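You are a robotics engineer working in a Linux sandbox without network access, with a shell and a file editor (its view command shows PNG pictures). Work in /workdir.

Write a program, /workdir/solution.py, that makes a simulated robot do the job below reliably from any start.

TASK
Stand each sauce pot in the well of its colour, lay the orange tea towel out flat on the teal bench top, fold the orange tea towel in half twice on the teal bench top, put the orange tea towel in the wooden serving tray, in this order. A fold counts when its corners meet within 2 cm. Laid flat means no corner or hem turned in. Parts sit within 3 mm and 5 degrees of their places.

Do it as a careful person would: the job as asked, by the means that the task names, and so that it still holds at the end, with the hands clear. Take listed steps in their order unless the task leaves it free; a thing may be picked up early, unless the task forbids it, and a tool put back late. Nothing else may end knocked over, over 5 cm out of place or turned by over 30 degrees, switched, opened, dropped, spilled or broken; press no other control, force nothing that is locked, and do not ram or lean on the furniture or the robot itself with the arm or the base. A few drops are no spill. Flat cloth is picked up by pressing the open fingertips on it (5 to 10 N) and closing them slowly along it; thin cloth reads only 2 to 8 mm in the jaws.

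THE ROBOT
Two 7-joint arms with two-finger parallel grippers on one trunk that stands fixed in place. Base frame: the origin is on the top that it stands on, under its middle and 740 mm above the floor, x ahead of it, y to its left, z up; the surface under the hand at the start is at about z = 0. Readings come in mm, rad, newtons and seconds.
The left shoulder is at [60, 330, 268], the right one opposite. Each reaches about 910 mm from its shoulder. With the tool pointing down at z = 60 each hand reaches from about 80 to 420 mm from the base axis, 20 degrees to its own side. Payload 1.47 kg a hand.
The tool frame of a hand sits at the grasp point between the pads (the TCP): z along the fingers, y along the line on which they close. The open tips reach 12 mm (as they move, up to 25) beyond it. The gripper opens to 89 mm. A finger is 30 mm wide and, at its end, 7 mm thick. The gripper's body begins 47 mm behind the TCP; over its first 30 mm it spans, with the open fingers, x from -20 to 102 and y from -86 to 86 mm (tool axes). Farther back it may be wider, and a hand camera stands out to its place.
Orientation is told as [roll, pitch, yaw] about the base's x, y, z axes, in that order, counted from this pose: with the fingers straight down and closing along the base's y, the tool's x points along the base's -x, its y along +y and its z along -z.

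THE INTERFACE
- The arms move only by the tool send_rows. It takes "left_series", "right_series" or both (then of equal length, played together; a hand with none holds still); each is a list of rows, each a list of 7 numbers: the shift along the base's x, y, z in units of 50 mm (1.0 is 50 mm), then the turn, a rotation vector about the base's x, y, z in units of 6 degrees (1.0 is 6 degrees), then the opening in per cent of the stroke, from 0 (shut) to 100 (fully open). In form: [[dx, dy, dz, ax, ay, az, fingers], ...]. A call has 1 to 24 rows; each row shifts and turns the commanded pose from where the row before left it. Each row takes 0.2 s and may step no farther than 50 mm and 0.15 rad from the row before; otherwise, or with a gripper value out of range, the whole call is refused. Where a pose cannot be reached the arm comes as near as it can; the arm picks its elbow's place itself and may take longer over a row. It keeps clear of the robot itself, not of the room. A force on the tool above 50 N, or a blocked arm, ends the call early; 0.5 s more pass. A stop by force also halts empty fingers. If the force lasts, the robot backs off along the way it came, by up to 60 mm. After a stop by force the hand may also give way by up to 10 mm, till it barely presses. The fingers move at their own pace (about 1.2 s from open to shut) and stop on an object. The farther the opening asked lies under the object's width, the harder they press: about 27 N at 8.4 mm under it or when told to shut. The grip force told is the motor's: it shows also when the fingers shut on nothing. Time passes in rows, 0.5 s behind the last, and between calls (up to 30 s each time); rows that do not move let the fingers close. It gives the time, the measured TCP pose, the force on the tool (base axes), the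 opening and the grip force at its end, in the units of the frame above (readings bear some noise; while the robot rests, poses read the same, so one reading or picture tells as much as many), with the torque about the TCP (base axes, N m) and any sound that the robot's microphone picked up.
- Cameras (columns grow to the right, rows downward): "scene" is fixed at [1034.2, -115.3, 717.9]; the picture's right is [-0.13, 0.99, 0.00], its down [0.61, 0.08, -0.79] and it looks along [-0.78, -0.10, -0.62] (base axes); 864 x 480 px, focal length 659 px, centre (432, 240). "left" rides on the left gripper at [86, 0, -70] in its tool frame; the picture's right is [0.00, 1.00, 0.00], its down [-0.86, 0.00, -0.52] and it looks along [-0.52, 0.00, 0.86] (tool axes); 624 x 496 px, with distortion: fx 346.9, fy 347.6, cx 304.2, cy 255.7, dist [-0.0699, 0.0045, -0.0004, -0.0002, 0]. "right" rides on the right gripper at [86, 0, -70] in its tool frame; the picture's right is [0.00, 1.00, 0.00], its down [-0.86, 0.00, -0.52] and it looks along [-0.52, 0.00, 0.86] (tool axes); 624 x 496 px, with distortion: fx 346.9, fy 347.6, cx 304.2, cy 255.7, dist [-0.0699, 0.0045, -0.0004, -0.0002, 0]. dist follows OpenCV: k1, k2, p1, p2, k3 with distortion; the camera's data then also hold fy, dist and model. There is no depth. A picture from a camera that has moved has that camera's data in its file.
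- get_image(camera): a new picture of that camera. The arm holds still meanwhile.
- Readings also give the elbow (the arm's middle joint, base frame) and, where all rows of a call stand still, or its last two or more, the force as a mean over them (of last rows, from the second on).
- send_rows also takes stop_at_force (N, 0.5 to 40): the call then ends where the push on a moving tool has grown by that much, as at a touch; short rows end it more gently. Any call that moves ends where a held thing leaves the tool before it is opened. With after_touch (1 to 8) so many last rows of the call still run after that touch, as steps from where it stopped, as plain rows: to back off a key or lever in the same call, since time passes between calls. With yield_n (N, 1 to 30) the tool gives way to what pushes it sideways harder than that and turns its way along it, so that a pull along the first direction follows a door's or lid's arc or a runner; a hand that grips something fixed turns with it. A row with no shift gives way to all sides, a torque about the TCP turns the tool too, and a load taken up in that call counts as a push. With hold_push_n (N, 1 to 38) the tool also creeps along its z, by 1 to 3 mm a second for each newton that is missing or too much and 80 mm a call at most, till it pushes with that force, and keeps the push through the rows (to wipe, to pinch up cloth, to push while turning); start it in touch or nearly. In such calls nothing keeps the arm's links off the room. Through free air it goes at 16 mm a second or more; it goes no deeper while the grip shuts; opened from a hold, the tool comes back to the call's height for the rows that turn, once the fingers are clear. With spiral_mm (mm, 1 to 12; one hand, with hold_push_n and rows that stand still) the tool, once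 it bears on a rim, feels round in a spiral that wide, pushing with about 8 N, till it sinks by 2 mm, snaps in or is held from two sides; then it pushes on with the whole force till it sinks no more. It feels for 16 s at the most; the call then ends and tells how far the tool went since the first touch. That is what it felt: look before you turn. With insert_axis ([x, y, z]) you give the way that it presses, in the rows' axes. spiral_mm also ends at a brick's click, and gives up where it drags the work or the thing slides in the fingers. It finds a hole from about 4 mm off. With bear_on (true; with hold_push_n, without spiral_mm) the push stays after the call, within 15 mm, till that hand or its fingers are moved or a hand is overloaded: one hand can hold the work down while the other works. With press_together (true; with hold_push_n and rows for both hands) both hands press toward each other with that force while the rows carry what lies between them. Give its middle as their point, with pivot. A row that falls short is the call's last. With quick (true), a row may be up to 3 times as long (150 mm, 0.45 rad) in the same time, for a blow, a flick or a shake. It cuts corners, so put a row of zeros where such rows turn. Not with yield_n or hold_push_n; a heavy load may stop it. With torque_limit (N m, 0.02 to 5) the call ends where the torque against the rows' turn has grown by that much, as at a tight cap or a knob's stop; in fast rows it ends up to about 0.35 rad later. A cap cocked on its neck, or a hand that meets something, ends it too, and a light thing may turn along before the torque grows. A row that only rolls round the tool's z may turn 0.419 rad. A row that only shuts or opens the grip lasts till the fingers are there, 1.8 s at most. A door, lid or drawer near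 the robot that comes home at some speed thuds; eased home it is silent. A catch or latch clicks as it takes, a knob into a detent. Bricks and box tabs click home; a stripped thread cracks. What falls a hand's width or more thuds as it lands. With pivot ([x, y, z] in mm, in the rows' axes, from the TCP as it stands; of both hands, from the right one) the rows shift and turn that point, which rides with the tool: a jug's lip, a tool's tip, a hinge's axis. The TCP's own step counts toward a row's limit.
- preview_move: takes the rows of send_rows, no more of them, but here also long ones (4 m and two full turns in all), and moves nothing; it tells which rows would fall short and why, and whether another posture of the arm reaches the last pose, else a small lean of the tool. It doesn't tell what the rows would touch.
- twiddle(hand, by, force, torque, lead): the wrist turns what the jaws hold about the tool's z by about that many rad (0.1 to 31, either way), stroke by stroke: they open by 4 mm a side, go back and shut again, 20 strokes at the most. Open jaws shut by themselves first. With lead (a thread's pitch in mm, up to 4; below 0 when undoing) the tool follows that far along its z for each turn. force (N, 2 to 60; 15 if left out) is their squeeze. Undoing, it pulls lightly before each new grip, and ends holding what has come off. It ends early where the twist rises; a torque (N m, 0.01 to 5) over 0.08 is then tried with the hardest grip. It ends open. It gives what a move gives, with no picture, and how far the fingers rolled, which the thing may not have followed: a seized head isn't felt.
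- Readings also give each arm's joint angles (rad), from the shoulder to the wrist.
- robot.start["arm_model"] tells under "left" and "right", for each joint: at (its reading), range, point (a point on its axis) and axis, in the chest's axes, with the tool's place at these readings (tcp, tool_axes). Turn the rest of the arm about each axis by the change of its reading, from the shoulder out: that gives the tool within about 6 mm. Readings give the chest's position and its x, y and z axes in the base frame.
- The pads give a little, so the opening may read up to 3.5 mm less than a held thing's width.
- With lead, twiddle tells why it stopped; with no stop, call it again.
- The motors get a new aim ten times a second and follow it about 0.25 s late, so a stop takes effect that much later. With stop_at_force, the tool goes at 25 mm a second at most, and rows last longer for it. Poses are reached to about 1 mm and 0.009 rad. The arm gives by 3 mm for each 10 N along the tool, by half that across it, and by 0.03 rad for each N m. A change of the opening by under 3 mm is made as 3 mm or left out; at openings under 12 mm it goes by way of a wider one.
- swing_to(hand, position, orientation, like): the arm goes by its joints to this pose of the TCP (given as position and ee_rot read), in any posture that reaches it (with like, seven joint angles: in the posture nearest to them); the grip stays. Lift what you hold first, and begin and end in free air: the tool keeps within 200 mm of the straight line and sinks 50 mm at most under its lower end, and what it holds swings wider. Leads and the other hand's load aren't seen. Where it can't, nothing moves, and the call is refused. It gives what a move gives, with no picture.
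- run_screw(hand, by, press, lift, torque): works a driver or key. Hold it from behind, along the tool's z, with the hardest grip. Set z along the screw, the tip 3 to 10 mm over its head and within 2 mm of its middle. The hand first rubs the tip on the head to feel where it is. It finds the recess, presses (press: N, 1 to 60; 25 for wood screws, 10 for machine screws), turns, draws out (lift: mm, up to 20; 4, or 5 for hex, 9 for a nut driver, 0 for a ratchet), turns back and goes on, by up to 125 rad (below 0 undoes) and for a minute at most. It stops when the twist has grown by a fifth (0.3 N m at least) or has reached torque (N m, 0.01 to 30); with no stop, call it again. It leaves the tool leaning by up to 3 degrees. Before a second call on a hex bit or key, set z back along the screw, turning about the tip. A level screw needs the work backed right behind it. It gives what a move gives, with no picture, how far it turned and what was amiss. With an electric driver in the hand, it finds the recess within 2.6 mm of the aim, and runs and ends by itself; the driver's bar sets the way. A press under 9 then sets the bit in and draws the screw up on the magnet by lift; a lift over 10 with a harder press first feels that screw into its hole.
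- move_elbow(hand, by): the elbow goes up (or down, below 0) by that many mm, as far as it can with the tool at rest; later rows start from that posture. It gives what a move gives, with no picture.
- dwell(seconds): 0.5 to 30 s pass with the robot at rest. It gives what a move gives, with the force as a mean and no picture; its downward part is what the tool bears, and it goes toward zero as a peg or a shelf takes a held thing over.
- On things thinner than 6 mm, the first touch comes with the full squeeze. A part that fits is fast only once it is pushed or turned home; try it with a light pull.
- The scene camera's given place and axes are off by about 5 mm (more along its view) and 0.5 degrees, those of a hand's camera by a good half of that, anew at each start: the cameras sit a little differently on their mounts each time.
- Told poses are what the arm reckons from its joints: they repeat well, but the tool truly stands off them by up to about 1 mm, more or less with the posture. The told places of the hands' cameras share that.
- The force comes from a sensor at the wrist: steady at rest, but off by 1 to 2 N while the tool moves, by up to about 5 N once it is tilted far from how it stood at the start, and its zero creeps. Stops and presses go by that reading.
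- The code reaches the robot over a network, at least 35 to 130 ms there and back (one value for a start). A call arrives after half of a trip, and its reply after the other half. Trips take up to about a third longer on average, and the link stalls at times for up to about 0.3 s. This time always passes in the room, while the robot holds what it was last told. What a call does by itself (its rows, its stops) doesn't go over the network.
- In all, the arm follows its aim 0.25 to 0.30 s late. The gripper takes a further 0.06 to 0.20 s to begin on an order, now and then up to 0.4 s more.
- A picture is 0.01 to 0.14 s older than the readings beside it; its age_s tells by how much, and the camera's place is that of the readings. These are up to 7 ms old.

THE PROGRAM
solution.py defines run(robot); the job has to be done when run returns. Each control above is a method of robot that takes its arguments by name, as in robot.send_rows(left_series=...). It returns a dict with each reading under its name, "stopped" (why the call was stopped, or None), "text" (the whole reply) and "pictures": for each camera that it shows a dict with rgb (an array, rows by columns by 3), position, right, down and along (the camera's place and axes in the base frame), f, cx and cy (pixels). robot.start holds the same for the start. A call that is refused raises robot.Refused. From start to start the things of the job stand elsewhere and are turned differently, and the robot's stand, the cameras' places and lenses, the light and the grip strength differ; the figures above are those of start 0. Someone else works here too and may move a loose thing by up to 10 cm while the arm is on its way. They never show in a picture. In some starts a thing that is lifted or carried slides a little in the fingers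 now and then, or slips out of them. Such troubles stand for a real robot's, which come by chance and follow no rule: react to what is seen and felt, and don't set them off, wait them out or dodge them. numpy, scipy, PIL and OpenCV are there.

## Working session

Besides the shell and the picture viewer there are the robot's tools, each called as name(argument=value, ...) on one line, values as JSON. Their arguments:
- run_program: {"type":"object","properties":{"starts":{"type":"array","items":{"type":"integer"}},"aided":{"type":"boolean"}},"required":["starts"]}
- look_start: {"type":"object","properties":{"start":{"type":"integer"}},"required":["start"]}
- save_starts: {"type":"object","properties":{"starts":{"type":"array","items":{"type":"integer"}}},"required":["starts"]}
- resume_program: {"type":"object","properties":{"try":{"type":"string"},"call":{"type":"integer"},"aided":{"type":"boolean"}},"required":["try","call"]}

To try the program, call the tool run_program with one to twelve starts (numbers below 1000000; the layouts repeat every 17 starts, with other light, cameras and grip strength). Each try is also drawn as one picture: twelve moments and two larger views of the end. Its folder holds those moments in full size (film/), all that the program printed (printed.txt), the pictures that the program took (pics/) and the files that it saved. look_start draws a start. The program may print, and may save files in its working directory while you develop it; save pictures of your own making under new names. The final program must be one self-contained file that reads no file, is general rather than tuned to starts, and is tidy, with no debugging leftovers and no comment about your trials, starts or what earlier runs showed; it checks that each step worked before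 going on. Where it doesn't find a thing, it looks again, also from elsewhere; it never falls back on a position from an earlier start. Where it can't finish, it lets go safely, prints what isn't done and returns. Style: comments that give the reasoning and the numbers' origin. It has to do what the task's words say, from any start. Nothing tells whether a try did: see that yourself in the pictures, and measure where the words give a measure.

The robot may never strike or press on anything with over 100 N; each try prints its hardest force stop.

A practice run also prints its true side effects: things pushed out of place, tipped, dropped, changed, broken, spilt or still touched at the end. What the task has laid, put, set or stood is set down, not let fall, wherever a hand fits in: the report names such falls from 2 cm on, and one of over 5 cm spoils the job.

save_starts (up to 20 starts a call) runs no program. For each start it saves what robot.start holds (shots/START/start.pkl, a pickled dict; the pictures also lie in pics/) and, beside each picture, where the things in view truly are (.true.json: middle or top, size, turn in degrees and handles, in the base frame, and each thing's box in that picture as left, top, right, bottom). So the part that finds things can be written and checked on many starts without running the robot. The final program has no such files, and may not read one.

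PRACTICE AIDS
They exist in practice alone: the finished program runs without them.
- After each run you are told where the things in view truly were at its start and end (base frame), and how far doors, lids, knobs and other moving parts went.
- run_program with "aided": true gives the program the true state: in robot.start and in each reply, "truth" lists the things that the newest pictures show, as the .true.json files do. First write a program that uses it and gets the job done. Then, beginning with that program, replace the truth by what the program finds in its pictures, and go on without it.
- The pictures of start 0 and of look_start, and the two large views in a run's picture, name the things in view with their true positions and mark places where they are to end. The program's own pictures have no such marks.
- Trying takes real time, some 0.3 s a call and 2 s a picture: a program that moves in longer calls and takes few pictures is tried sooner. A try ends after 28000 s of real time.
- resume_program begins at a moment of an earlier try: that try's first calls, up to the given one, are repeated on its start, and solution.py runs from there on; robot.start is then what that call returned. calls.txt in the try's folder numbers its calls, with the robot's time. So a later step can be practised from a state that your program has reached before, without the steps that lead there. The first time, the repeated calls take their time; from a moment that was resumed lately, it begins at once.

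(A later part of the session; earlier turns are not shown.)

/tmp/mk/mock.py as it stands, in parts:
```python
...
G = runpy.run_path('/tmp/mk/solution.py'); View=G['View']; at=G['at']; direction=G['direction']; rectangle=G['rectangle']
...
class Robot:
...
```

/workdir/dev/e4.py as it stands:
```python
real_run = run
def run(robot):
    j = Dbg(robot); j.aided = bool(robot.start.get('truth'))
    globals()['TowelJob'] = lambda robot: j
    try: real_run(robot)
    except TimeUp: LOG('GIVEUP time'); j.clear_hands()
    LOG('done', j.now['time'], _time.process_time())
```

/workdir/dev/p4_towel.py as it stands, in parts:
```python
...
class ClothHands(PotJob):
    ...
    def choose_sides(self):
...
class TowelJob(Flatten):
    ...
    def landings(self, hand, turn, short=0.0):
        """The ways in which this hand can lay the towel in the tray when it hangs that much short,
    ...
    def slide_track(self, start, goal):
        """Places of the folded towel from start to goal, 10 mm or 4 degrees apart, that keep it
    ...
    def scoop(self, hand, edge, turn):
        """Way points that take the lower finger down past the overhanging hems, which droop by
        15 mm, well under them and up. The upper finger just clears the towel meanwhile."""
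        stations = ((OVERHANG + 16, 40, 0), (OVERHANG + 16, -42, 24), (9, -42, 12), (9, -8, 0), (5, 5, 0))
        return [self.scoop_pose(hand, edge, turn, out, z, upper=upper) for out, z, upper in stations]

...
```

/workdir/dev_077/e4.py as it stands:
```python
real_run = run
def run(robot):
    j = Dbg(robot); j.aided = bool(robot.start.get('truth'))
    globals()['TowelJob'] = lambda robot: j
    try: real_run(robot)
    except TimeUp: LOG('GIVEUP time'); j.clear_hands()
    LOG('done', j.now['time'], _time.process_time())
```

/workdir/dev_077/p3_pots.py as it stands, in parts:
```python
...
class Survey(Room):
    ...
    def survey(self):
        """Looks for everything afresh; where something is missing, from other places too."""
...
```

```bash
cd /workdir; cat > dev/m3.py <<'EOF'
import sys,os
ks=sys.argv[1:]; sys.argv=sys.argv[:1]
exec(open('/workdir/dev/mock.py').read())
for k in ks:
    r=Robot(int(k)); j=G['Dbg'](r); j.aided=False
    j.survey(); j.choose_sides()
    start=np.r_[j.middle+(40,0)+100*j.side,G['heading'](j.side)]
    print(k,'tray',j.tray.middle.round(),round(j.tray.yaw),'mid',j.middle.round(),'front',j.front, 'bench y',j.bench[:,1].min().round(),j.bench[:,1].max().round())
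    for hand in G['HANDS']:
        o=[]
        for y in range(-560,500,60):
            e=np.array([j.front,y]); w=j.scoop(hand,e,90)
            if all(w): o.append('%d:%d%s'%(y,abs(w[2].lean[1]),'' if j.slide_track(start,np.r_[e+(-70,0),0.]) else 'x'))
        print('  ',hand,*o)
        for turn in (90,-90):
            print('     ',turn,[(round(c),G['dip_of'](p[-1],w),w.round(1).tolist()) for c,w,p in j.landings(hand,turn)])
EOF
(OMP_NUM_THREADS=1 M=a timeout 50 python3 dev/m3.py 1 10 2 > /tmp/ma.txt 2>&1 &  OMP_NUM_THREADS=1 M=b timeout 50 python3 dev/m3.py 9 15 > /tmp/mb.txt 2>&1; wait); cat /tmp/ma.txt /tmp/mb.txt | sed 's/np.float64//g'; grep -h "CARRY\|landing" runs/081*/log.txt | cut -c1-220
```

```text
1 tray [291. 383.] 286 mid [ 351. -259.] front 539.0 bench y -544.0 744.0
   left -20:34x 40:40x 100:46x 160:48x 220:48x 280:48x 340:48x 400:48x 460:48x
      90 [(203, (40.0), [0.3, -1.0]), (17, (40.0), [-0.3, 1.0])]
      -90 [(23, (40.0), [0.3, -1.0]), (197, (40.0), [-0.3, 1.0])]
   right -560:46x -500:48 -440:48 -380:48 -320:48 -260:48 -200:48 -140:48 -80:44 -20:40x 40:32x
      90 [(76, (-20.0), [-0.3, 1.0]), (259, (-20.0), [-0.3, 1.0])]
      -90 [(79, (-20.0), [-0.3, 1.0]), (256, (-20.0), [-0.3, 1.0])]
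10 tray [258. 198.] 349 mid [ 366. -369.] front 539.0 bench y -744.0 544.0
   left -20:34 40:40x 100:46x 160:48x 220:48x 280:48x 340:48x 400:48x 460:48x
      90 [(32, (40.0), [1.0, -0.2]), (214, (40.0), [1.0, -0.2]), (54, (-10.0), [-1.0, 0.2]), (233, (-10.0), [-1.0, 0.2])]
      -90 [(34, (40.0), [1.0, -0.2]), (212, (40.0), [1.0, -0.2]), (53, (-10.0), [-1.0, 0.2]), (234, (-10.0), [-1.0, 0.2])]
   right -560:46 -500:48 -440:48 -380:48 -320:48 -260:48 -200:48 -140:48 -80:44 -20:40 40:32x
      90 []
      -90 []
2 tray [309. 190.] 319 mid [ 366. -344.] front 539.0 bench y -644.0 644.0
   left -20:34x 40:40x 220:48x 280:48x 340:48x 400:48x 460:48x
      90 [(14, (40.0), [0.8, -0.7]), (193, (40.0), [0.8, -0.7]), (44, (-10.0), [-0.8, 0.7]), (225, (-10.0), [-0.8, 0.7])]
      -90 [(13, (40.0), [0.8, -0.7]), (194, (40.0), [0.8, -0.7]), (45, (-10.0), [-0.8, 0.7]), (224, (-10.0), [-0.8, 0.7])]
   right -560:46 -500:48 -440:48 -380:48 -320:48 -260:48 -200:48 -140:48 -80:44x -20:40x 40:32x
      90 [(32, (0.0), [-0.8, 0.7])]
      -90 [(212, (0.0), [-0.8, 0.7])]
9 tray [303. 395.] 317 mid [ 366. -274.] front 539.0 bench y -544.0 744.0
   left -20:34x 40:40x 100:46x 160:48x 220:48x 280:48x 400:48x 460:48x
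      90 [(212, (40.0), [0.7, -0.7]), (7, (40.0), [-0.7, 0.7])]
      -90 [(32, (40.0), [0.7, -0.7]), (187, (40.0), [-0.7, 0.7])]
   right -560:46x -500:48 -440:48 -380:48 -320:48 -260:48 -200:48 -140:48 -80:44x -20:40x 40:32x
      90 []
      -90 []
15 tray [297. 286.] 108 mid [ 351. -359.] front 539.0 bench y -644.0 644.0
   left -20:34x 40:40x 100:46x 160:48x 220:48x 280:48x 340:48x 400:48x 460:48x
      90 [(13, (40.0), [-0.3, 1.0]), (212, (40.0), [0.3, -1.0])]
      -90 [(193, (40.0), [-0.3, 1.0]), (32, (40.0), [0.3, -1.0])]
   right -560:46 -500:48 -440:48 -380:48 -320:48 -260:48 -200:48 -140:48 -80:44x -20:40x 40:32x
      90 [(43, (-10.0), [-0.3, 1.0]), (226, (-10.0), [-0.3, 1.0]), (35, (40.0), [0.3, -1.0]), (212, (40.0), [0.3, -1.0])]
      -90 [(46, (-10.0), [-0.3, 1.0]), (223, (-10.0), [-0.3, 1.0]), (32, (40.0), [0.3, -1.0]), (215, (40.0), [0.3, -1.0])]
CARRY [353,-414,-93] 3.07 right [547,-414] 90 (44 44 48 48 48) 30 581
CARRY [476,-413,0] 3.07 right [551,-413] 90 (42 42 48 48 48) 2 608
CARRY [480,-413,0] 3.07 right [551,-413] 90 (42 42 48 48 48) 2 622
  landing [-0.76,0.65] (([388,122,262] -4.95 [0.0,0.0]) ([258,235,46] -21.6 [0.0,0.0])) 89.8
CARRY [351,-433,-90] 67.5 left [543,67] 90 (34 36 42 42 44) 58 522
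CARRY [473,76,0] 17.6 left [548,76] 90 (34 34 42 42 44) 2 559
CARRY [475,75,-2] 17.5 left [547,75] 90 (34 34 42 42 44) 2 586
  landing [-0.12,0.99] (([308,275,262] 19.7 [11.3,-4.1]) ([280,462,45] -23.8 [0.0,40.0])) 90.5
CARRY [369,-475,-91] 0.0976 right [543,-475] 90 (42 42 48 48 48) 30 627
CARRY [474,-471,-2] 0.117 right [549,-471] 90 (40 42 48 48 48) 2 654
CARRY [478,-471,0] 0.118 right [549,-471] 90 (42 42 48 48 48) 2 667
  landing [0.48,0.88] (([267,-88,262] -78.1 [0.0,0.0]) ([353,70,47] -82.4 [0.0,20.0])) 90
CARRY [334,-336,-93] 41.2 right [491,-336] -90 (-48 -48 -48 -48 -48) 30 924
CARRY [423,-335,0] 41.2 right [499,-335] -90 (-48 -48 -48 -48 -48) 2 948
CARRY [429,-334,0] 41.2 right [499,-334] -90 (-48 -48 -48 -48 -48) 2 970
  landing [-0.07,-1.0] (([299,477,255] -77.4 [-9.6,-42.9]) ([291,313,47] -74 [0.0,-20.0])) 270
CARRY [359,-444,-92] -5.91 right [547,-444] -90 (-42 -42 -48 -48 -48) 30 561
CARRY [478,-446,0] -5.91 right [549,-446] -90 (-42 -42 -48 -48 -48) 2 585
  landing [0.96,-0.26] (([256,70,262] 10.8 [0.0,0.0]) ([437,21,45] 31.8 [0.0,-40.0])) 270
CARRY [351,-449,-91] 133 left [551,-29] 90 (24 24 32 32 32) 50 649
CARRY [480,-24,-2] 90.6 left [548,-24] 90 (24 26 32 32 34) 2 687
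  landing [-0.98,0.19] (([360,179,262] 106 [0.0,0.0]) ([194,208,47] 122 [-6.3,-10.0])) 90.2
CARRY [331,-347,-92] -0.537 right [499,-347] -90 (-48 -48 -48 -48 -48) 30 743
CARRY [427,-346,0] -0.543 right [498,-346] -90 (-48 -48 -48 -48 -48) 2 765
  landing [-0.0,-1.0] (([346,294,262] -65.6 [-3.3,-7.3]) ([347,109,45] -57.1 [0.0,-40.0])) 270
CARRY [346,-432,-90] 8.45 right [547,-432] 90 (42 42 48 48 48) 30 613
CARRY [480,-430,-2] 8.46 right [551,-430] 90 (42 42 48 48 48) 2 640
  landing [-0.29,0.96] (([322,189,262] -46.2 [0.0,0.0]) ([272,349,47] -55.6 [-2.3,-10.0])) 90.2
```

```bash
cd /workdir/dev; sed -i 's/^TIME_LIMIT, REFOLD_TIME = .*/TIME_LIMIT, REFOLD_TIME = 1700.0, 430.0/' p4_towel.py; sed -i 's/^T_LIMIT = .*/T_LIMIT = 1900/' dbg.py; cd ..; sh dev/b.sh dev/e4.py; grep -n "TIME_LIMIT\|REFOLD\|refolds" solution.py; cp solution.py dev/solution_082.py
```

```text
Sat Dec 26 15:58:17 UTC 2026
2384:TIME_LIMIT, REFOLD_TIME = 1700.0, 430.0
2400:        return self.now["time"] > TIME_LIMIT - REFOLD_TIME
2830:        while self.now["time"] < TIME_LIMIT or wanted >= len(steps):
2893:        if job.now["time"] > TIME_LIMIT:
```

run_program(starts=[119,120,121,125,127,128,129,130,132,133,134,135])

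```text
start 119: the program ran to its end; ended at 623 s after 394 calls; force stops 0; side effects: none; picture: runs/082_start119/film.png
truly, at the start (base frame, mm): wooden serving tray middle [315.0, 2.0, 16.0], turned 147.0 degrees; chilli sauce pot middle [140.0, -229.0, 30.0], turned 8.0 degrees; garlic sauce pot middle [127.0, -590.0, 30.0], turned -80.0 degrees; mint sauce pot middle [235.0, -384.0, 30.0], turned 55.0 degrees; mango sauce pot middle [4.0, -208.0, 30.0], turned 60.0 degrees; orange tea towel middle [434.0, -449.0, 29.0], its own corners [[491.0, -539.0, 7.0], [401.0, -488.0, 1.0], [467.0, -402.0, 1.0], [462.0, -511.0, 45.0]], 15% lying open; teal bench top top [200.0, -100.0, 0.0], turned 90.0 degrees; serving tray top [332.0, 28.0, 6.0], turned 147.0 degrees
truly, at the end (base frame, mm): wooden serving tray middle [316.0, 2.0, 16.0], turned 147.0 degrees; chilli sauce pot middle [308.0, -142.0, 36.0], turned -17.0 degrees; garlic sauce pot middle [268.0, -115.0, 36.0], turned -9.0 degrees; mint sauce pot middle [227.0, -88.0, 36.0], turned 126.0 degrees; mango sauce pot middle [186.0, -63.0, 36.0], turned 69.0 degrees; orange tea towel middle [330.0, 29.0, 10.0], its own corners [[338.0, 148.0, 12.0], [330.0, 115.0, 10.0], [332.0, 134.0, 22.0], [334.0, 146.0, 7.0]], 27% lying open; serving tray top [333.0, 28.0, 6.0], turned 147.0 degrees

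start 120: the program ran to its end; ended at 1715 s after 1011 calls; force stops 0; side effects: none; picture: runs/082_start120/film.png
truly, at the start (base frame, mm): wooden serving tray middle [299.0, 352.0, 16.0], turned -164.0 degrees; chilli sauce pot middle [142.0, -191.0, 30.0], turned -109.0 degrees; garlic sauce pot middle [49.0, 97.0, 30.0], turned -7.0 degrees; mint sauce pot middle [134.0, 53.0, 30.0], turned 180.0 degrees; mango sauce pot middle [367.0, 42.0, 30.0], turned 150.0 degrees; orange tea towel middle [406.0, -228.0, 25.0], its own corners [[474.0, -292.0, 16.0], [384.0, -271.0, 1.0], [428.0, -193.0, 27.0], [475.0, -288.0, 44.0]], 19% lying open; teal bench top top [200.0, 100.0, 0.0], turned 90.0 degrees; serving tray top [290.0, 381.0, 6.0], turned -164.0 degrees
truly, at the end (base frame, mm): wooden serving tray middle [299.0, 352.0, 16.0], turned -164.0 degrees; chilli sauce pot middle [404.0, 253.0, 36.0], turned -57.0 degrees; garlic sauce pot middle [358.0, 239.0, 36.0], turned 39.0 degrees; mint sauce pot middle [310.0, 224.0, 36.0], turned -129.0 degrees; mango sauce pot middle [263.0, 211.0, 36.0], turned -161.0 degrees; orange tea towel middle [358.0, -262.0, 3.0], its own corners [[414.0, -61.0, 4.0], [414.0, -456.0, 7.0], [419.0, -462.0, 9.0], [417.0, -70.0, 2.0]], 51% lying open; teal bench top top [200.0, 100.0, 0.0], turned 90.0 degrees; serving tray top [290.0, 381.0, 6.0], turned -164.0 degrees
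Not done: the towel folded once, the towel folded twice, the towel in the tray. Last trouble: the towel did not come out right

start 121: the program ran to its end; ended at 827 s after 513 calls; force stops 0; side effects: none; picture: runs/082_start121/film.png
truly, at the start (base frame, mm): wooden serving tray middle [335.0, 169.0, 16.0], turned -131.0 degrees; chilli sauce pot middle [10.0, -235.0, 30.0], turned -164.0 degrees; garlic sauce pot middle [175.0, -246.0, 30.0], turned 37.0 degrees; mint sauce pot middle [38.0, -81.0, 30.0], turned -168.0 degrees; mango sauce pot middle [275.0, -89.0, 30.0], turned 121.0 degrees; orange tea towel middle [449.0, -344.0, 28.0], its own corners [[487.0, -450.0, 6.0], [397.0, -357.0, 1.0], [527.0, -293.0, 8.0], [471.0, -416.0, 34.0]], 17% lying open; teal bench top top [200.0, 0.0, 0.0], turned 90.0 degrees; serving tray top [311.0, 189.0, 6.0], turned -131.0 degrees
truly, at the end (base frame, mm): wooden serving tray middle [337.0, 170.0, 16.0], turned -130.0 degrees; chilli sauce pot middle [480.0, 145.0, 36.0], turned -138.0 degrees; garlic sauce pot middle [448.0, 109.0, 36.0], turned 144.0 degrees; mint sauce pot middle [417.0, 71.0, 36.0], turned -66.0 degrees; mango sauce pot middle [386.0, 34.0, 36.0], turned 144.0 degrees; orange tea towel middle [313.0, 190.0, 10.0], its own corners [[198.0, 203.0, 9.0], [204.0, 196.0, 10.0], [204.0, 197.0, 17.0], [198.0, 203.0, 7.0]], 27% lying open; teal bench top top [200.0, 0.0, 0.0], turned 90.0 degrees; serving tray top [313.0, 190.0, 6.0], turned -130.0 degrees

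start 125: the program ran to its end; ended at 1727 s after 1128 calls; force stops 0; side effects: none; picture: runs/082_start125/film.png
truly, at the start (base frame, mm): wooden serving tray middle [288.0, 147.0, 16.0], turned 153.0 degrees; chilli sauce pot middle [52.0, -114.0, 30.0], turned 2.0 degrees; garlic sauce pot middle [156.0, -81.0, 30.0], turned -42.0 degrees; mint sauce pot middle [240.0, -237.0, 30.0], turned 22.0 degrees; mango sauce pot middle [201.0, -518.0, 30.0], turned -150.0 degrees; orange tea towel middle [445.0, -333.0, 25.0], its own corners [[500.0, -419.0, 4.0], [412.0, -350.0, 1.0], [499.0, -291.0, 17.0], [461.0, -411.0, 63.0]], 22% lying open; teal bench top top [200.0, 0.0, 0.0], turned 90.0 degrees; serving tray top [302.0, 175.0, 6.0], turned 153.0 degrees
truly, at the end (base frame, mm): wooden serving tray middle [288.0, 147.0, 16.0], turned 153.0 degrees; chilli sauce pot middle [298.0, 3.0, 36.0], turned -15.0 degrees; garlic sauce pot middle [255.0, 25.0, 36.0], turned -23.0 degrees; mint sauce pot middle [211.0, 46.0, 36.0], turned 130.0 degrees; mango sauce pot middle [167.0, 68.0, 36.0], turned -22.0 degrees; orange tea towel middle [292.0, 167.0, 10.0], its own corners [[324.0, 67.0, 20.0], [309.0, 50.0, 7.0], [311.0, 49.0, 14.0], [330.0, 65.0, 22.0]], 27% lying open; serving tray top [302.0, 175.0, 6.0], turned 153.0 degrees
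Not done: the towel folded twice, the towel in the tray. Last trouble: the towel did not come out right

start 127: the program ran to its end; ended at 758 s after 445 calls; force stops 0; side effects: none; picture: runs/082_start127/film.png
truly, at the start (base frame, mm): wooden serving tray middle [260.0, 279.0, 16.0], turned -18.0 degrees; chilli sauce pot middle [164.0, -584.0, 30.0], turned 167.0 degrees; garlic sauce pot middle [301.0, -301.0, 30.0], turned 48.0 degrees; mint sauce pot middle [110.0, -31.0, 30.0], turned 45.0 degrees; mango sauce pot middle [155.0, -272.0, 30.0], turned -136.0 degrees; orange tea towel middle [415.0, -438.0, 26.0], its own corners [[493.0, -500.0, 11.0], [402.0, -470.0, 1.0], [469.0, -375.0, 16.0], [439.0, -513.0, 62.0]], 23% lying open; teal bench top top [200.0, -100.0, 0.0], turned 90.0 degrees; serving tray top [251.0, 249.0, 6.0], turned -18.0 degrees
truly, at the end (base frame, mm): wooden serving tray middle [263.0, 280.0, 16.0], turned -21.0 degrees; chilli sauce pot middle [240.0, 422.0, 36.0], turned 3.0 degrees; garlic sauce pot middle [285.0, 404.0, 36.0], turned 127.0 degrees; mint sauce pot middle [331.0, 388.0, 36.0], turned 110.0 degrees; mango sauce pot middle [377.0, 371.0, 36.0], turned -36.0 degrees; orange tea towel middle [256.0, 252.0, 10.0], its own corners [[284.0, 141.0, 9.0], [284.0, 143.0, 17.0], [273.0, 148.0, 17.0], [286.0, 141.0, 7.0]], 27% lying open; teal bench top top [200.0, -100.0, 0.0], turned 90.0 degrees; serving tray top [252.0, 251.0, 6.0], turned -21.0 degrees

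start 128: the program ran to its end; ended at 837 s after 488 calls; force stops 0; side effects: none; picture: runs/082_start128/film.png
truly, at the start (base frame, mm): wooden serving tray middle [327.0, 374.0, 16.0], turned -133.0 degrees; chilli sauce pot middle [179.0, -20.0, 30.0], turned 134.0 degrees; garlic sauce pot middle [218.0, 66.0, 30.0], turned -47.0 degrees; mint sauce pot middle [400.0, 53.0, 30.0], turned -94.0 degrees; mango sauce pot middle [313.0, -27.0, 30.0], turned 93.0 degrees; orange tea towel middle [452.0, -210.0, 26.0], its own corners [[527.0, -298.0, 25.0], [425.0, -216.0, 1.0], [506.0, -192.0, 28.0], [456.0, -290.0, 51.0]], 21% lying open; serving tray top [305.0, 395.0, 6.0], turned -133.0 degrees
truly, at the end (base frame, mm): wooden serving tray middle [329.0, 381.0, 16.0], turned -135.0 degrees; chilli sauce pot middle [470.0, 344.0, 36.0], turned -144.0 degrees; garlic sauce pot middle [435.0, 310.0, 36.0], turned 28.0 degrees; mint sauce pot middle [400.0, 276.0, 36.0], turned -90.0 degrees; mango sauce pot middle [366.0, 241.0, 36.0], turned 110.0 degrees; orange tea towel middle [312.0, 394.0, 10.0], its own corners [[197.0, 421.0, 15.0], [208.0, 413.0, 20.0], [210.0, 414.0, 26.0], [202.0, 417.0, 12.0]], 27% lying open; teal bench top top [200.0, 100.0, 0.0], turned 90.0 degrees; serving tray top [307.0, 403.0, 6.0], turned -135.0 degrees

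start 129: the program ran to its end; ended at 1743 s after 1023 calls; force stops 0; side effects: none; picture: runs/082_start129/film.png
truly, at the start (base frame, mm): wooden serving tray middle [291.0, 193.0, 16.0], turned -101.0 degrees; chilli sauce pot middle [262.0, -492.0, 30.0], turned 128.0 degrees; garlic sauce pot middle [182.0, -270.0, 30.0], turned 98.0 degrees; mint sauce pot middle [138.0, -538.0, 30.0], turned -80.0 degrees; mango sauce pot middle [158.0, -603.0, 30.0], turned -84.0 degrees; orange tea towel middle [426.0, -374.0, 24.0], its own corners [[474.0, -462.0, 24.0], [406.0, -396.0, 1.0], [475.0, -349.0, 36.0], [371.0, -450.0, 2.0]], 26% lying open; teal bench top top [200.0, -100.0, 0.0], turned 90.0 degrees; serving tray top [260.0, 199.0, 6.0], turned -101.0 degrees
truly, at the end (base frame, mm): wooden serving tray middle [290.0, 192.0, 16.0], turned -101.0 degrees; chilli sauce pot middle [426.0, 240.0, 36.0], turned -47.0 degrees; garlic sauce pot middle [418.0, 192.0, 36.0], turned 118.0 degrees; mint sauce pot middle [408.0, 144.0, 36.0], turned 53.0 degrees; mango sauce pot middle [399.0, 96.0, 36.0], turned 37.0 degrees; orange tea towel middle [352.0, -356.0, 2.0], its own corners [[413.0, -554.0, 8.0], [412.0, -170.0, 4.0], [414.0, -155.0, 1.0], [412.0, -553.0, 6.0]], 51% lying open; teal bench top top [200.0, -100.0, 0.0], turned 90.0 degrees; serving tray top [260.0, 198.0, 6.0], turned -101.0 degrees
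Not done: the towel folded once, the towel folded twice, the towel in the tray. Last trouble: the towel did not come out right

start 130: the program ran to its end; ended at 1761 s after 1064 calls; force stops 0; side effects: none; picture: runs/082_start130/film.png
truly, at the start (base frame, mm): wooden serving tray middle [256.0, 500.0, 16.0], turned 86.0 degrees; chilli sauce pot middle [216.0, -24.0, 30.0], turned -127.0 degrees; garlic sauce pot middle [143.0, -2.0, 30.0], turned -38.0 degrees; mint sauce pot middle [141.0, 155.0, 30.0], turned -158.0 degrees; mango sauce pot middle [257.0, 293.0, 30.0], turned 77.0 degrees; orange tea towel middle [380.0, -130.0, 28.0], its own corners [[404.0, -228.0, 6.0], [342.0, -149.0, 1.0], [441.0, -108.0, 12.0], [377.0, -206.0, 42.0]], 17% lying open; teal bench top top [200.0, 150.0, 0.0], turned 90.0 degrees; serving tray top [286.0, 497.0, 6.0], turned 86.0 degrees
truly, at the end (base frame, mm): wooden serving tray middle [260.0, 505.0, 16.0], turned 82.0 degrees; chilli sauce pot middle [127.0, 449.0, 36.0], turned -37.0 degrees; garlic sauce pot middle [133.0, 497.0, 36.0], turned 120.0 degrees; mint sauce pot middle [140.0, 545.0, 36.0], turned 4.0 degrees; mango sauce pot middle [146.0, 593.0, 36.0], turned 180.0 degrees; orange tea towel middle [366.0, -99.0, 14.0], its own corners [[364.0, 75.0, 6.0], [312.0, -214.0, 1.0], [341.0, -64.0, 1.0], [449.0, -65.0, 19.0]], 30% lying open; teal bench top top [200.0, 150.0, 0.0], turned 90.0 degrees; serving tray top [290.0, 501.0, 6.0], turned 82.0 degrees
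Not done: the towel laid flat, the towel folded once, the towel folded twice, the towel in the tray. Last trouble: the towel did not come out right

start 132: the program ran to its end; ended at 725 s after 440 calls; force stops 0; side effects: none; picture: runs/082_start132/film.png
truly, at the start (base frame, mm): wooden serving tray middle [167.0, 76.0, 16.0], turned 179.0 degrees; chilli sauce pot middle [100.0, -636.0, 30.0], turned -94.0 degrees; garlic sauce pot middle [234.0, -717.0, 30.0], turned 145.0 degrees; mint sauce pot middle [179.0, -446.0, 30.0], turned -157.0 degrees; mango sauce pot middle [172.0, -303.0, 30.0], turned 83.0 degrees; orange tea towel middle [373.0, -614.0, 25.0], its own corners [[446.0, -718.0, 19.0], [351.0, -634.0, 1.0], [419.0, -594.0, 19.0], [328.0, -699.0, 1.0]], 23% lying open; teal bench top top [150.0, -250.0, 0.0], turned 90.0 degrees; serving tray top [167.0, 107.0, 6.0], turned 179.0 degrees
truly, at the end (base frame, mm): wooden serving tray middle [167.0, 76.0, 16.0], turned 179.0 degrees; chilli sauce pot middle [239.0, -50.0, 36.0], turned 17.0 degrees; garlic sauce pot middle [191.0, -49.0, 36.0], turned -124.0 degrees; mint sauce pot middle [141.0, -49.0, 36.0], turned -135.0 degrees; mango sauce pot middle [94.0, -48.0, 36.0], turned 72.0 degrees; orange tea towel middle [170.0, 113.0, 10.0], its own corners [[109.0, 214.0, 13.0], [105.0, 200.0, 12.0], [111.0, 202.0, 23.0], [107.0, 212.0, 11.0]], 27% lying open; teal bench top top [150.0, -250.0, 0.0], turned 90.0 degrees; serving tray top [168.0, 107.0, 6.0], turned 179.0 degrees

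start 133: the program ran to its end; ended at 1795 s after 1090 calls; force stops 0; side effects: none; picture: runs/082_start133/film.png
truly, at the start (base frame, mm): wooden serving tray middle [302.0, 86.0, 16.0], turned 26.0 degrees; chilli sauce pot middle [233.0, -545.0, 30.0], turned 144.0 degrees; garlic sauce pot middle [345.0, -194.0, 30.0], turned 59.0 degrees; mint sauce pot middle [164.0, -204.0, 30.0], turned -68.0 degrees; mango sauce pot middle [50.0, -577.0, 30.0], turned -78.0 degrees; orange tea towel middle [402.0, -409.0, 29.0], its own corners [[407.0, -517.0, 7.0], [357.0, -402.0, 1.0], [450.0, -405.0, 11.0], [381.0, -490.0, 38.0]], 16% lying open; serving tray top [316.0, 59.0, 6.0], turned 26.0 degrees
truly, at the end (base frame, mm): wooden serving tray middle [298.0, 93.0, 16.0], turned 26.0 degrees; chilli sauce pot middle [178.0, 173.0, 36.0], turned -59.0 degrees; garlic sauce pot middle [222.0, 195.0, 36.0], turned 95.0 degrees; mint sauce pot middle [266.0, 217.0, 36.0], turned -81.0 degrees; mango sauce pot middle [309.0, 238.0, 36.0], turned 59.0 degrees; orange tea towel middle [493.0, -381.0, 0.0], its own corners [[331.0, -539.0, 1.0], [473.0, -279.0, 18.0], [486.0, -237.0, 10.0], [570.0, -576.0, -45.0]], 64% lying open; teal bench top top [200.0, -100.0, 0.0], turned 90.0 degrees; serving tray top [312.0, 65.0, 6.0], turned 26.0 degrees
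Not done: the towel laid flat, the towel folded once, the towel folded twice, the towel in the tray. Last trouble: the towel did not come out right

start 134: the program ran to its end; ended at 1750 s after 1010 calls; force stops 0; side effects: none; picture: runs/082_start134/film.png
truly, at the start (base frame, mm): wooden serving tray middle [286.0, 318.0, 16.0], turned 18.0 degrees; chilli sauce pot middle [232.0, -383.0, 30.0], turned -61.0 degrees; garlic sauce pot middle [272.0, -183.0, 30.0], turned 45.0 degrees; mint sauce pot middle [64.0, -213.0, 30.0], turned -126.0 degrees; mango sauce pot middle [322.0, -10.0, 30.0], turned -19.0 degrees; orange tea towel middle [385.0, -353.0, 28.0], its own corners [[431.0, -444.0, 4.0], [357.0, -383.0, 1.0], [444.0, -304.0, 1.0], [397.0, -433.0, 42.0]], 17% lying open; teal bench top top [200.0, 0.0, 0.0], turned 90.0 degrees; serving tray top [296.0, 288.0, 6.0], turned 18.0 degrees
truly, at the end (base frame, mm): wooden serving tray middle [291.0, 322.0, 16.0], turned 16.0 degrees; chilli sauce pot middle [186.0, 421.0, 36.0], turned 106.0 degrees; garlic sauce pot middle [233.0, 436.0, 36.0], turned 143.0 degrees; mint sauce pot middle [280.0, 448.0, 36.0], turned -51.0 degrees; mango sauce pot middle [327.0, 462.0, 36.0], turned 59.0 degrees; orange tea towel middle [303.0, 287.0, 10.0], its own corners [[376.0, 197.0, 9.0], [378.0, 219.0, 17.0], [378.0, 199.0, 23.0], [381.0, 199.0, 19.0]], 26% lying open; teal bench top top [200.0, 0.0, 0.0], turned 90.0 degrees; serving tray top [299.0, 292.0, 6.0], turned 16.0 degrees

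start 135: the program ran to its end; ended at 769 s after 454 calls; force stops 0; side effects: none; picture: runs/082_start135/film.png
truly, at the start (base frame, mm): wooden serving tray middle [274.0, 191.0, 16.0], turned 177.0 degrees; chilli sauce pot middle [123.0, -487.0, 30.0], turned 26.0 degrees; garlic sauce pot middle [59.0, -225.0, 30.0], turned -41.0 degrees; mint sauce pot middle [184.0, -303.0, 30.0], turned -78.0 degrees; mango sauce pot middle [91.0, -106.0, 30.0], turned -8.0 degrees; orange tea towel middle [410.0, -367.0, 30.0], its own corners [[459.0, -458.0, 2.0], [369.0, -395.0, 1.0], [487.0, -308.0, 5.0], [442.0, -436.0, 43.0]], 16% lying open; teal bench top top [200.0, 0.0, 0.0], turned 90.0 degrees; serving tray top [276.0, 222.0, 6.0], turned 177.0 degrees
truly, at the end (base frame, mm): wooden serving tray middle [274.0, 190.0, 16.0], turned 177.0 degrees; chilli sauce pot middle [339.0, 61.0, 36.0], turned 82.0 degrees; garlic sauce pot middle [291.0, 64.0, 36.0], turned -44.0 degrees; mint sauce pot middle [242.0, 66.0, 36.0], turned -4.0 degrees; mango sauce pot middle [194.0, 69.0, 36.0], turned -4.0 degrees; orange tea towel middle [279.0, 221.0, 10.0], its own corners [[331.0, 117.0, 12.0], [336.0, 128.0, 10.0], [334.0, 129.0, 20.0], [331.0, 118.0, 7.0]], 27% lying open; teal bench top top [200.0, 0.0, 0.0], turned 90.0 degrees; serving tray top [276.0, 221.0, 6.0], turned 177.0 degrees
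```

```bash
cd /workdir; python3 dev/sm.py 082 2>&1 | cut -c1-700; for s in 119 120 121 125 127 128 129 130 132 133 134 135; do echo == $s; grep -E "^FOLD|packet|inset|lifted|HAULBACK|BYSIDE|GIVEUP|Error|^END|^CARRY|landing|hems " runs/082_start$s/log.txt | cut -c1-150; done
```

```text
119 (0) area[372,-388]|.18H+(.41)K-<25,35/45>|.87d!|.94d|.94d|.96d|.96c
   S1@408
   S2@461 F lift4.8
   S3@526 C~ C h4.8 land END 608 None 623
120 (1) area[365,-241]|.21H|.29T|.20T|.20T|.24T|.29T+(.57)K-<35,35/45>|.53H-(.45)K+|.45H+(.44)K-<35,35/45>|.37H-(.50)K+|.21H|.19T+(.51)K-<35,35/45>|.38H-(.35)|.36H-(.41)K+|.19H|.22T~+|.19H+(.73)|.78d|.82d|.83d|.83L|.80L-<35,35/45>|.90?d
   S1@1657 GIVEUP Traceback (most recent call last) 1715
121 (2) area[365,-348]|.23H+(.53)K-<35,35/45>|.84d|.87d|.91d|.92d|.93d|.92L+|.71L-<35,35/45>|.94d|.96d
   S1@604
   S2@654 F lift5.5
   S3@719 C C C h4.5 land END 820 None 826
125 (6) ~~area[358,-356]|.23H+(.52)K-<35,35/45>|.80?d|.87?d|.92d|.92L+|.72L-<35,35/45>|.75d|.75d|.75L|.74L+|.73L-<35,35/45>|.75d|.75d|.75H+(.40)K-<35,35/45>|.77d|.80d|.81d|.82L+|.79L-<35,35/45>|.89d|.94d
   S1@1438
   S2@1492 F lift6.4~
   S3@1557 C~ C C h15.1 land GIVEUP Traceback (most recent call last) GIVEUP Traceback (most recent call last) 1727
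127 (8) area[361,-373]|.25H+(.43)K-<25,35/45>|.59L+|.72L-<25,35/45>|.86d|.92d
   S1@526
   S2@582 F lift4.8
   S3@650 C C C h4.8 land END 751 None 758
128 (9) area[369,-260]|.23H+(.49)~K-<35,0/45>|.47H|.22T-(.82)|.83d|.91d|.94d|.95d
   S1@627
   S2@682 F lift4.8
   S3@748 C C h5.2 land END 832 None 837
129 (10) area[362,-373]|.26H+(.43)K-<25,35/45>|.81d|.82d|.89d|.90?d|.92L+|.71L-<25,35/45>|.88d|.92d|.96d
   S1@572
   S2@626 F lift4.4~~
   S3@696 C C C h4.4 land|.15H+(.42)|.44L-<25,35/45>|.76L|.76L-<25,35/45>|.71L-<25,35/45>|.87d|.96d|.97c|.97d|.97L+|.72L-<25,35/45>|.76d|.75d|.75H+(.43)K-<25,35/45>|.59L+|.71L-<25,35/45>|.75d|.75d|.75L-<25,35/45>|.76L+|.69L-<25,35/45>|.80?ZNd|.95d
   S1@1685 GIVEUP Traceback (most recent call last) 1743
130 (11) area[369,2]|.19H+(.44)NN|.45H+(.62)K-<35,35/45>|.79L+|.77L-<35,35/45>|.85d|.99d|1.00c
   S1@585
   S2@632 F lift6.5~~|.26H|.23T+(.46)|.48L|.48H+(.50)K-<35,35/45>|.83d|.85d|.91d|.93d|.92d|.96d|.96d|.96d|.96L+|.73L-<35,35/45>|.81d|.84d
   S1@1281
   S2@1324 F lift11.5
   S2@1366 F lift7.9
   S2@1413 F lift3.1~|.26H|.33T+(.47)NN|.52H|.35T+~ GIVEUP Traceback (most recent call last) 1761
132 (13) ~area[313,-323]|.25H+(.38)K-<35,35/45>|.84d|.87d|.91d|.92d|.92?d
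   S1@504
   S2@554 F lift5.9~
   S3@623 C C h5 land END 708 None 725
133 (14) area[365,-370]|.19H|.32T+(.26)|.29H|.37H+(.54)|.57L|.58L-<25,35/45>
   S1@629
   S2@689 F lift3.6|.26H|.26T|.40T+(.49)K-<25,35/45>|.95d|.96d
   S1@1019
   S2@1073 F lift7.2~|.25H+(.69)|.76L|.76L-<25,35/45>|.89d|.91d|.96d|.96d|.96c|.98c|.98Lo-~|.86d|.85d|.85L+|.73L~|.70H+(.51)K-<25,35/45>|.49H-(.43)K+ GIVEUP Traceback (most recent call last) 1795
134 (15) area[350,-356]|.20H+(.39)|.43H+(.49)K-<35,35/45>|.39H-(.43)K+|.17H|.19T+(.46)K-<35,35/45>|.93d|.95d|.94d|.95c|.96Lo-~|.83d|.84d|.85L+|.78L|.76d|.91d|.95d|.98c
   S1@1040
   S2@1093 F lift4.5|.25H|.30T|.21H+(.44)K-<35,35/45>|.91d|.94d|.96L-<35,35/45>|.89d|.89d|.96c|.97d|.97c
   S1@1509
   S2@1566 F lift5.1
   S3@1634 C C C h4.5 land END 1744 None 1750
135 (16) area[350,-356]|.20H+(.47)K-<35,35/45>|.73L+|.71L-<35,35/45>|.78d|.81d
   S1@480|.90d
   S1@539
   S2@592 F lift6.4
   S3@659 C C C h4.8 land END 761 None 769
== 119
FOLD (2.53 right) [359,-209] [362,-608] 461
  lifted 4.8
  inset -4.55
  packet [2.01,2.33] [2.5,11.0] 2.84 0.874 0.897
CARRY [359,-507,-90] 21.2 right [547,-507] 90 (40 40 48 48 48) 30 538
  packet [-3.28,0.22] [18.3,11.1] 11.6 0.887 0.896
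CARRY [477,-502,-2] 21.2 right [549,-502] 90 (40 40 48 48 48) 2 564
  hems 4.8
  landing [0.54,0.84] (([274,-57,258] -84.3 [0.0,0.0]) ([369,93,45] -86.2 [0.0,40.0])) 90.2
  packet [-8.0,-3.8] [10.5,7.0] 5.39 0.908 0.897
END 608 None
== 120
BYSIDE [294,-540]
BYSIDE [283,-361]
HAULBACK 0.226
HAULBACK 0.00619
GIVEUP Traceback (most recent call last):
== 121
FOLD (2.36 right) [353,-130] [356,-526] 654
  lifted 5.5
  inset -3.55
  packet [3.5,2.78] [3.55,3.0] 3.58 0.904 0.895
CARRY [354,-419,-90] 27 right [543,-419] 90 (44 44 48 48 48) 30 727
  packet [-14.7,0.2] [21.7,1.4] 9.65 0.891 0.903
CARRY [475,-418,-3] 27 right [549,-418] 90 (42 42 48 48 48) 2 756
  packet [0.38,-0.08] [13.7,-3.0] 11.7 0.903 0.909
CARRY [481,-420,-1] 27 right [550,-420] 90 (42 42 48 48 48) 2 769
  hems 4.5
  landing [-0.76,0.65] (([392,125,260] -4.09 [0.0,0.0]) ([264,233,47] -20.3 [0.0,10.0])) 90
  packet [-11.4,-2.5] [3.55,4.76] 7.21 0.911 0.895
END 820 None
== 125
FOLD (2.41 right) [344,-138] [346,-535] 1492
  lifted 6.4
  inset 5.01
  packet [5.7,3.4] [3.1,11.0] 4.37 0.88 0.897
CARRY [352,-438,-89] 21.6 right [543,-438] 90 (44 44 48 48 48) 30 1569
  packet [-14.3,-1.1] [18.9,9.4] 8.11 0.86 0.898
CARRY [476,-438,-1] 21.6 right [550,-438] 90 (42 42 48 48 48) 2 1597
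  packet [-7.0,-1.0] [9.0,9.0] 9.35 0.877 0.907
CARRY [482,-438,0] 21.6 right [550,-438] 90 (42 42 48 48 48) 2 1610
  hems 15.1
  landing [-0.44,-0.9] (([346,266,260] 89.4 [-0.05,4.0]) ([271,114,47] 89.1 [0.0,20.0])) 89.8
GIVEUP Traceback (most recent call last):
  packet [-13.7,5.7] [17.4,20.7] 16.8 0.581 0.909
GIVEUP Traceback (most recent call last):
== 127
FOLD (2.4 right) [350,-159] [349,-552] 582
  lifted 4.8
  inset -2.47
  packet [5.2,4.9] [4.3,8.7] 5.27 0.872 0.887
CARRY [351,-455,-92] 5.8 right [543,-455] 90 (42 42 48 48 48) 30 658
  packet [-16.2,3.3] [18.5,5.2] 9.77 0.864 0.902
CARRY [475,-455,-2] 5.8 right [549,-455] 90 (42 42 48 48 48) 2 684
  packet [-13.1,3.4] [14.4,7.0] 8.56 0.872 0.898
CARRY [478,-455,-1] 5.8 right [549,-455] 90 (42 42 48 48 48) 2 696
  hems 4.8
  landing [-0.35,-0.94] (([287,342,259] 88.3 [-0.4,12.0]) ([226,179,45] 87.7 [0.0,40.0])) 90.1
  packet [-8.0,-8.3] [-1.1,12.8] 10 0.805 0.871
END 751 None
== 128
FOLD (2.34 right) [355,-78] [355,-481] 682
  lifted 4.8
  inset -6
  packet [-1.16,1.39] [4.01,4.65] 5.54 0.9 0.897
CARRY [357,-378,-92] 51.2 left [547,62] 90 (34 34 42 42 42) 52 757
  packet [-20.5,1.9] [20.0,3.1] 9.84 0.898 0.907
CARRY [477,68,-1] 7.2 left [550,68] 90 (34 34 42 42 42) 2 793
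  hems 5.2
  landing [-0.71,0.71] (([380,330,252] 44.9 [0.0,0.0]) ([259,451,45] 13.5 [0.0,40.0])) 90.2
  packet [-8.2,-8.6] [7.3,10.4] 8.32 0.876 0.874
END 832 None
== 129
FOLD (2.41 right) [349,-156] [351,-552] 626
  lifted 4.4
  inset -4.52
  packet [1.9,2.53] [4.5,6.7] 3.52 0.894 0.895
CARRY [354,-448,-92] 141 left [543,-28] 90 (26 26 34 34 34) 50 704
  packet [-17.4,2.0] [16.5,7.0] 7.97 0.908 0.914
CARRY [474,-24,0] 121 left [549,-24] 90 (24 26 32 32 34) 2 743
  packet [-4.5,2.0] [12.5,7.0] 8.82 0.913 0.913
CARRY [478,-24,0] 121 left [549,-24] 90 (24 24 32 32 34) 2 756
  hems 4.4
  landing [0.98,-0.18] (([166,206,238] -50.8 [20.2,24.8]) ([316,186,45] -71.1 [0.0,40.0])) 90.2
GIVEUP Traceback (most recent call last):
== 130
FOLD (3.43 right) [358,180] [358,-222] 632
  lifted 6.5
  inset 5
  packet [-1.0,0.5] [3.0,15.0] 4.28 0.872 0.907
FOLD (3.44 right) [356,183] [358,-218] 1324
  lifted 11.5
FOLD (3.54 right) [359,194] [357,-203] 1366
  lifted 7.9
FOLD (3.71 left) [361,218] [354,-176] 1413
  lifted 3.1
  inset 3.62
BYSIDE [295,-154]
GIVEUP Traceback (most recent call last):
== 132
FOLD (2.38 right) [337,-103] [340,-502] 554
  lifted 5.9
  inset -3.04
  packet [1.79,2.24] [3.0,6.7] 5.3 0.878 0.889
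CARRY [339,-395,-92] 37.2 right [495,-395] 90 (48 48 48 48 48) 30 635
  packet [-0.98,0.39] [1.0,6.7] 4.79 0.905 0.904
CARRY [426,-390,-1] 37.3 right [499,-390] 90 (48 48 48 48 48) 2 659
  hems 5
  landing [0.02,1.0] (([166,4,262] -73.5 [0.0,0.0]) ([168,170,46] -78.8 [0.0,0.0])) 89.9
  packet [-9.5,-2.0] [3.0,7.0] 5.1 0.914 0.895
END 708 None
== 133
BYSIDE [431,-367]
FOLD (2.4 right) [359,-155] [318,-550] 689
  lifted 3.6
  inset 2.72
  packet [5.7,-0.1] [22.5,11.3] 17 0.694 0.839
FOLD (2.39 right) [353,-155] [351,-549] 1073
  lifted 7.2
  inset 4.03
  packet [10.6,3.2] [18.1,3.7] 14.7 0.728 0.897
GIVEUP Traceback (most recent call last):
== 134
HAULBACK 0.297
FOLD (2.44 right) [335,-138] [341,-537] 1093
  lifted 4.5
  inset -3.44
  packet [5.0,-0.83] [11.4,11.0] 10.1 0.884 0.875
FOLD (2.42 right) [337,-139] [335,-532] 1566
  lifted 5.1
  inset -4.51
  packet [3.35,4.86] [14.4,11.0] 5.96 0.872 0.883
CARRY [337,-435,-91] 25.6 right [543,-435] -90 (-44 -44 -48 -48 -48) 30 1644
  packet [-16.1,5.0] [22.5,11.0] 3.22 0.881 0.884
CARRY [475,-436,0] 25.6 right [548,-436] -90 (-42 -42 -48 -48 -48) 2 1666
  packet [-13.3,5.0] [18.5,11.0] 3.75 0.89 0.896
CARRY [478,-436,0] 25.6 right [548,-436] -90 (-42 -42 -48 -48 -48) 2 1689
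  hems 4.5
  landing [0.27,-0.96] (([266,373,252] -57.8 [-25.6,-40.6]) ([320,217,45] -48.7 [0.0,-40.0])) 270
  packet [-7.9,-18.0] [16.7,6.7] 13.9 0.702 0.852
END 1744 None
== 135
FOLD (2.44 right) [335,-138] [339,-537] 592
  lifted 6.4
  inset -2.53
  packet [3.5,2.09] [0.5,7.0] 4.16 0.906 0.894
CARRY [340,-430,-90] 23.4 right [543,-430] -90 (-44 -44 -48 -48 -48) 30 665
  packet [-16.3,4.1] [14.5,5.0] 7.96 0.901 0.887
CARRY [474,-432,0] 23.4 right [549,-432] -90 (-42 -42 -48 -48 -48) 2 689
  packet [-3.62,3.53] [10.5,3.0] 10.2 0.907 0.896
CARRY [478,-431,0] 23.4 right [549,-431] -90 (-42 -42 -48 -48 -48) 2 710
  hems 4.8
  landing [-0.06,-1.0] (([280,321,260] -74.8 [-2.1,-7.7]) ([271,152,47] -69.9 [0.0,-20.0])) 270
  packet [-6.7,-3.7] [0.54,4.4] 8.15 0.817 0.846
END 761 None
```

```bash
cd /workdir; for s in 125 129; do echo == $s; grep -A14 "^GIVEUP Trace" runs/082_start$s/log.txt | cut -c1-170 | head -40; done; echo; grep -n -A12 "hems 4.4" runs/082_start129/log.txt | cut -c1-260; echo; sed -n '/^FOLD/,$p' runs/082_start119/log.txt | cut -c1-220
```

```text
== 125
GIVEUP Traceback (most recent call last):
  File "solution.py", line 2887, in run
    step()
    ~~~~^^
  File "solution.py", line 2864, in do_all
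    self.do_towel()
    ~~~~~~~~~~~~~^^
  File "solution.py", line 2857, in do_towel
    raise GiveUp("the towel did not come out right")
<run_path>.GiveUp: the towel did not come out right

   swivel left 15.6 0.578 0.818
   swivel right 5.06 0.0402 0.729
survey 1698 [[-136,-652],[-100,-656],[536,-648],[548,-636],[548,404],[544,636],[532,648],[-124,648],[-144,632],[-152,332],[-152,-616],[-148,-640]] ([301,178] 244) () ((ye
   swivel left 19.1 3.64 0.698
--
GIVEUP Traceback (most recent call last):
  File "solution.py", line 2887, in run
    step()
    ~~~~^^
  File "solution.py", line 2864, in do_all
    self.do_towel()
    ~~~~~~~~~~~~~^^
  File "solution.py", line 2857, in do_towel
    raise GiveUp("the towel did not come out right")
<run_path>.GiveUp: the towel did not come out right

done 1727 184
== 129
GIVEUP Traceback (most recent call last):
  File "solution.py", line 2887, in run
    step()
    ~~~~^^
  File "solution.py", line 2864, in do_all
    self.do_towel()
    ~~~~~~~~~~~~~^^
  File "solution.py", line 2857, in do_towel
    raise GiveUp("the towel did not come out right")
<run_path>.GiveUp: the towel did not come out right

done 1743 146

153:  hems 4.4
154-  left #62 0 4.4 None
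155-  landing [0.98,-0.18] (([166,206,238] -50.8 [20.2,24.8]) ([316,186,45] -71.1 [0.0,40.0])) 90.2
156-   no travel 450 left [439,-24,252] [166,206,238] 79.4 [20.2,24.8]
157-  pic #63 right t 795 (0.0935 ([345,-359] 27.6 [149,93]) [103,61] [140,92] [21.8,25.3,95.5,50.6] 0.654) None
158-  pic #64 right t 799 (0.155 ([340,-403] 74.4 [169,138]) [90.1,83.9] [166,138] [51.3,9.5,37.4,7.3] 1) None
159-STATE 0 799 
160-FLATTEN heap 799
161-  pic #65 right t 804 (0.129 ([374,-403] 104 [180,139]) [79.6,42.9] [177,138] [20.8,74.1,40.2,1.2] 0.547) None
162-  end right ([288,-331] [309,-341] True False) ([295,-355] [347,-375] True True)
163-  pinch ((right [351,-375,9] 160 4)) 817
164-  pic #66 left t 832 (0.224 ([320,-440] 89.4 [272,139]) [127,33] [260,136] [55.1,14.3,13.1,7.0] 0.811) None
165-  length 282

FOLD (2.53 right) [359,-209] [362,-608] 461
  balance 56/1.50:-0.05(18) 51/1.52:0.29(15) 45/1.41:-0.09(15) 39/1.45:0.54(15) 35/1.26:0.04(11) 29/1.24:0.58(17) 23/1.04:0.05(18) 18/1.02:-0.34(18) 13/1.14:-0.66(17)
  pinch ((right [366,-255,2] 181 7.6)) 486
   OFF 323 right [361,-257,34] [366,-254,41] 181 [-0.8,3.21]
  lifted 4.8
  far #45 80 -0.367 None
  inset -4.55
  pic #46 right t 526 (0.245 ([359,-507] 90 [201,144]) [198,138] [198,144] [2.56,1.64,2.82,2.84] 1) None
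  packet [2.01,2.33] [2.5,11.0] 2.84 0.874 0.897
STATE 3 526 0.874
   swivel right 40 1.26 1.08
check ((0.957 [0.29,0.37]) (0.975 [0.12,0.13]) (0.976 [0.42,1.5]) (0.963 [-1.5,0.62]))
CARRY [359,-507,-90] 21.2 right [547,-507] 90 (40 40 48 48 48) 30 538
  slide right -180 [0.0,0.0] 30 30
   STOP 361 stopped in row 3 (right hand): the held thing left the tool; the commanded pose is now the measured one
  pic #49 right t 564 (0.215 ([466,-501] 178 [176,150]) [158,140] [174,147] [10.1,1.4,4.4,11.6] 0.756) None
  front 549
  packet [-3.28,0.22] [18.3,11.1] 11.6 0.887 0.896
CARRY [477,-502,-2] 21.2 right [549,-502] 90 (40 40 48 48 48) 2 564
  hems 4.8
  left #51 0 4.4 None
  landing [0.54,0.84] (([274,-57,258] -84.3 [0.0,0.0]) ([369,93,45] -86.2 [0.0,40.0])) 90.2
  pic #52 left t 608 (0.23 ([328,31] 53.1 [191,143]) [186,134] [188,143] [4.7,4.6,5.1,5.4] 17.4) None
  packet [-8.0,-3.8] [10.5,7.0] 5.39 0.908 0.897
END 608 None
   swivel right 2.51 0.923 0.674
check ((0.963 [-0.62,-0.21]) (0.963 [-0.25,-0.04]) (0.999 [-0.29,0.88]) (0.967 [-2.17,-0.13]))
done 623 75.7
```

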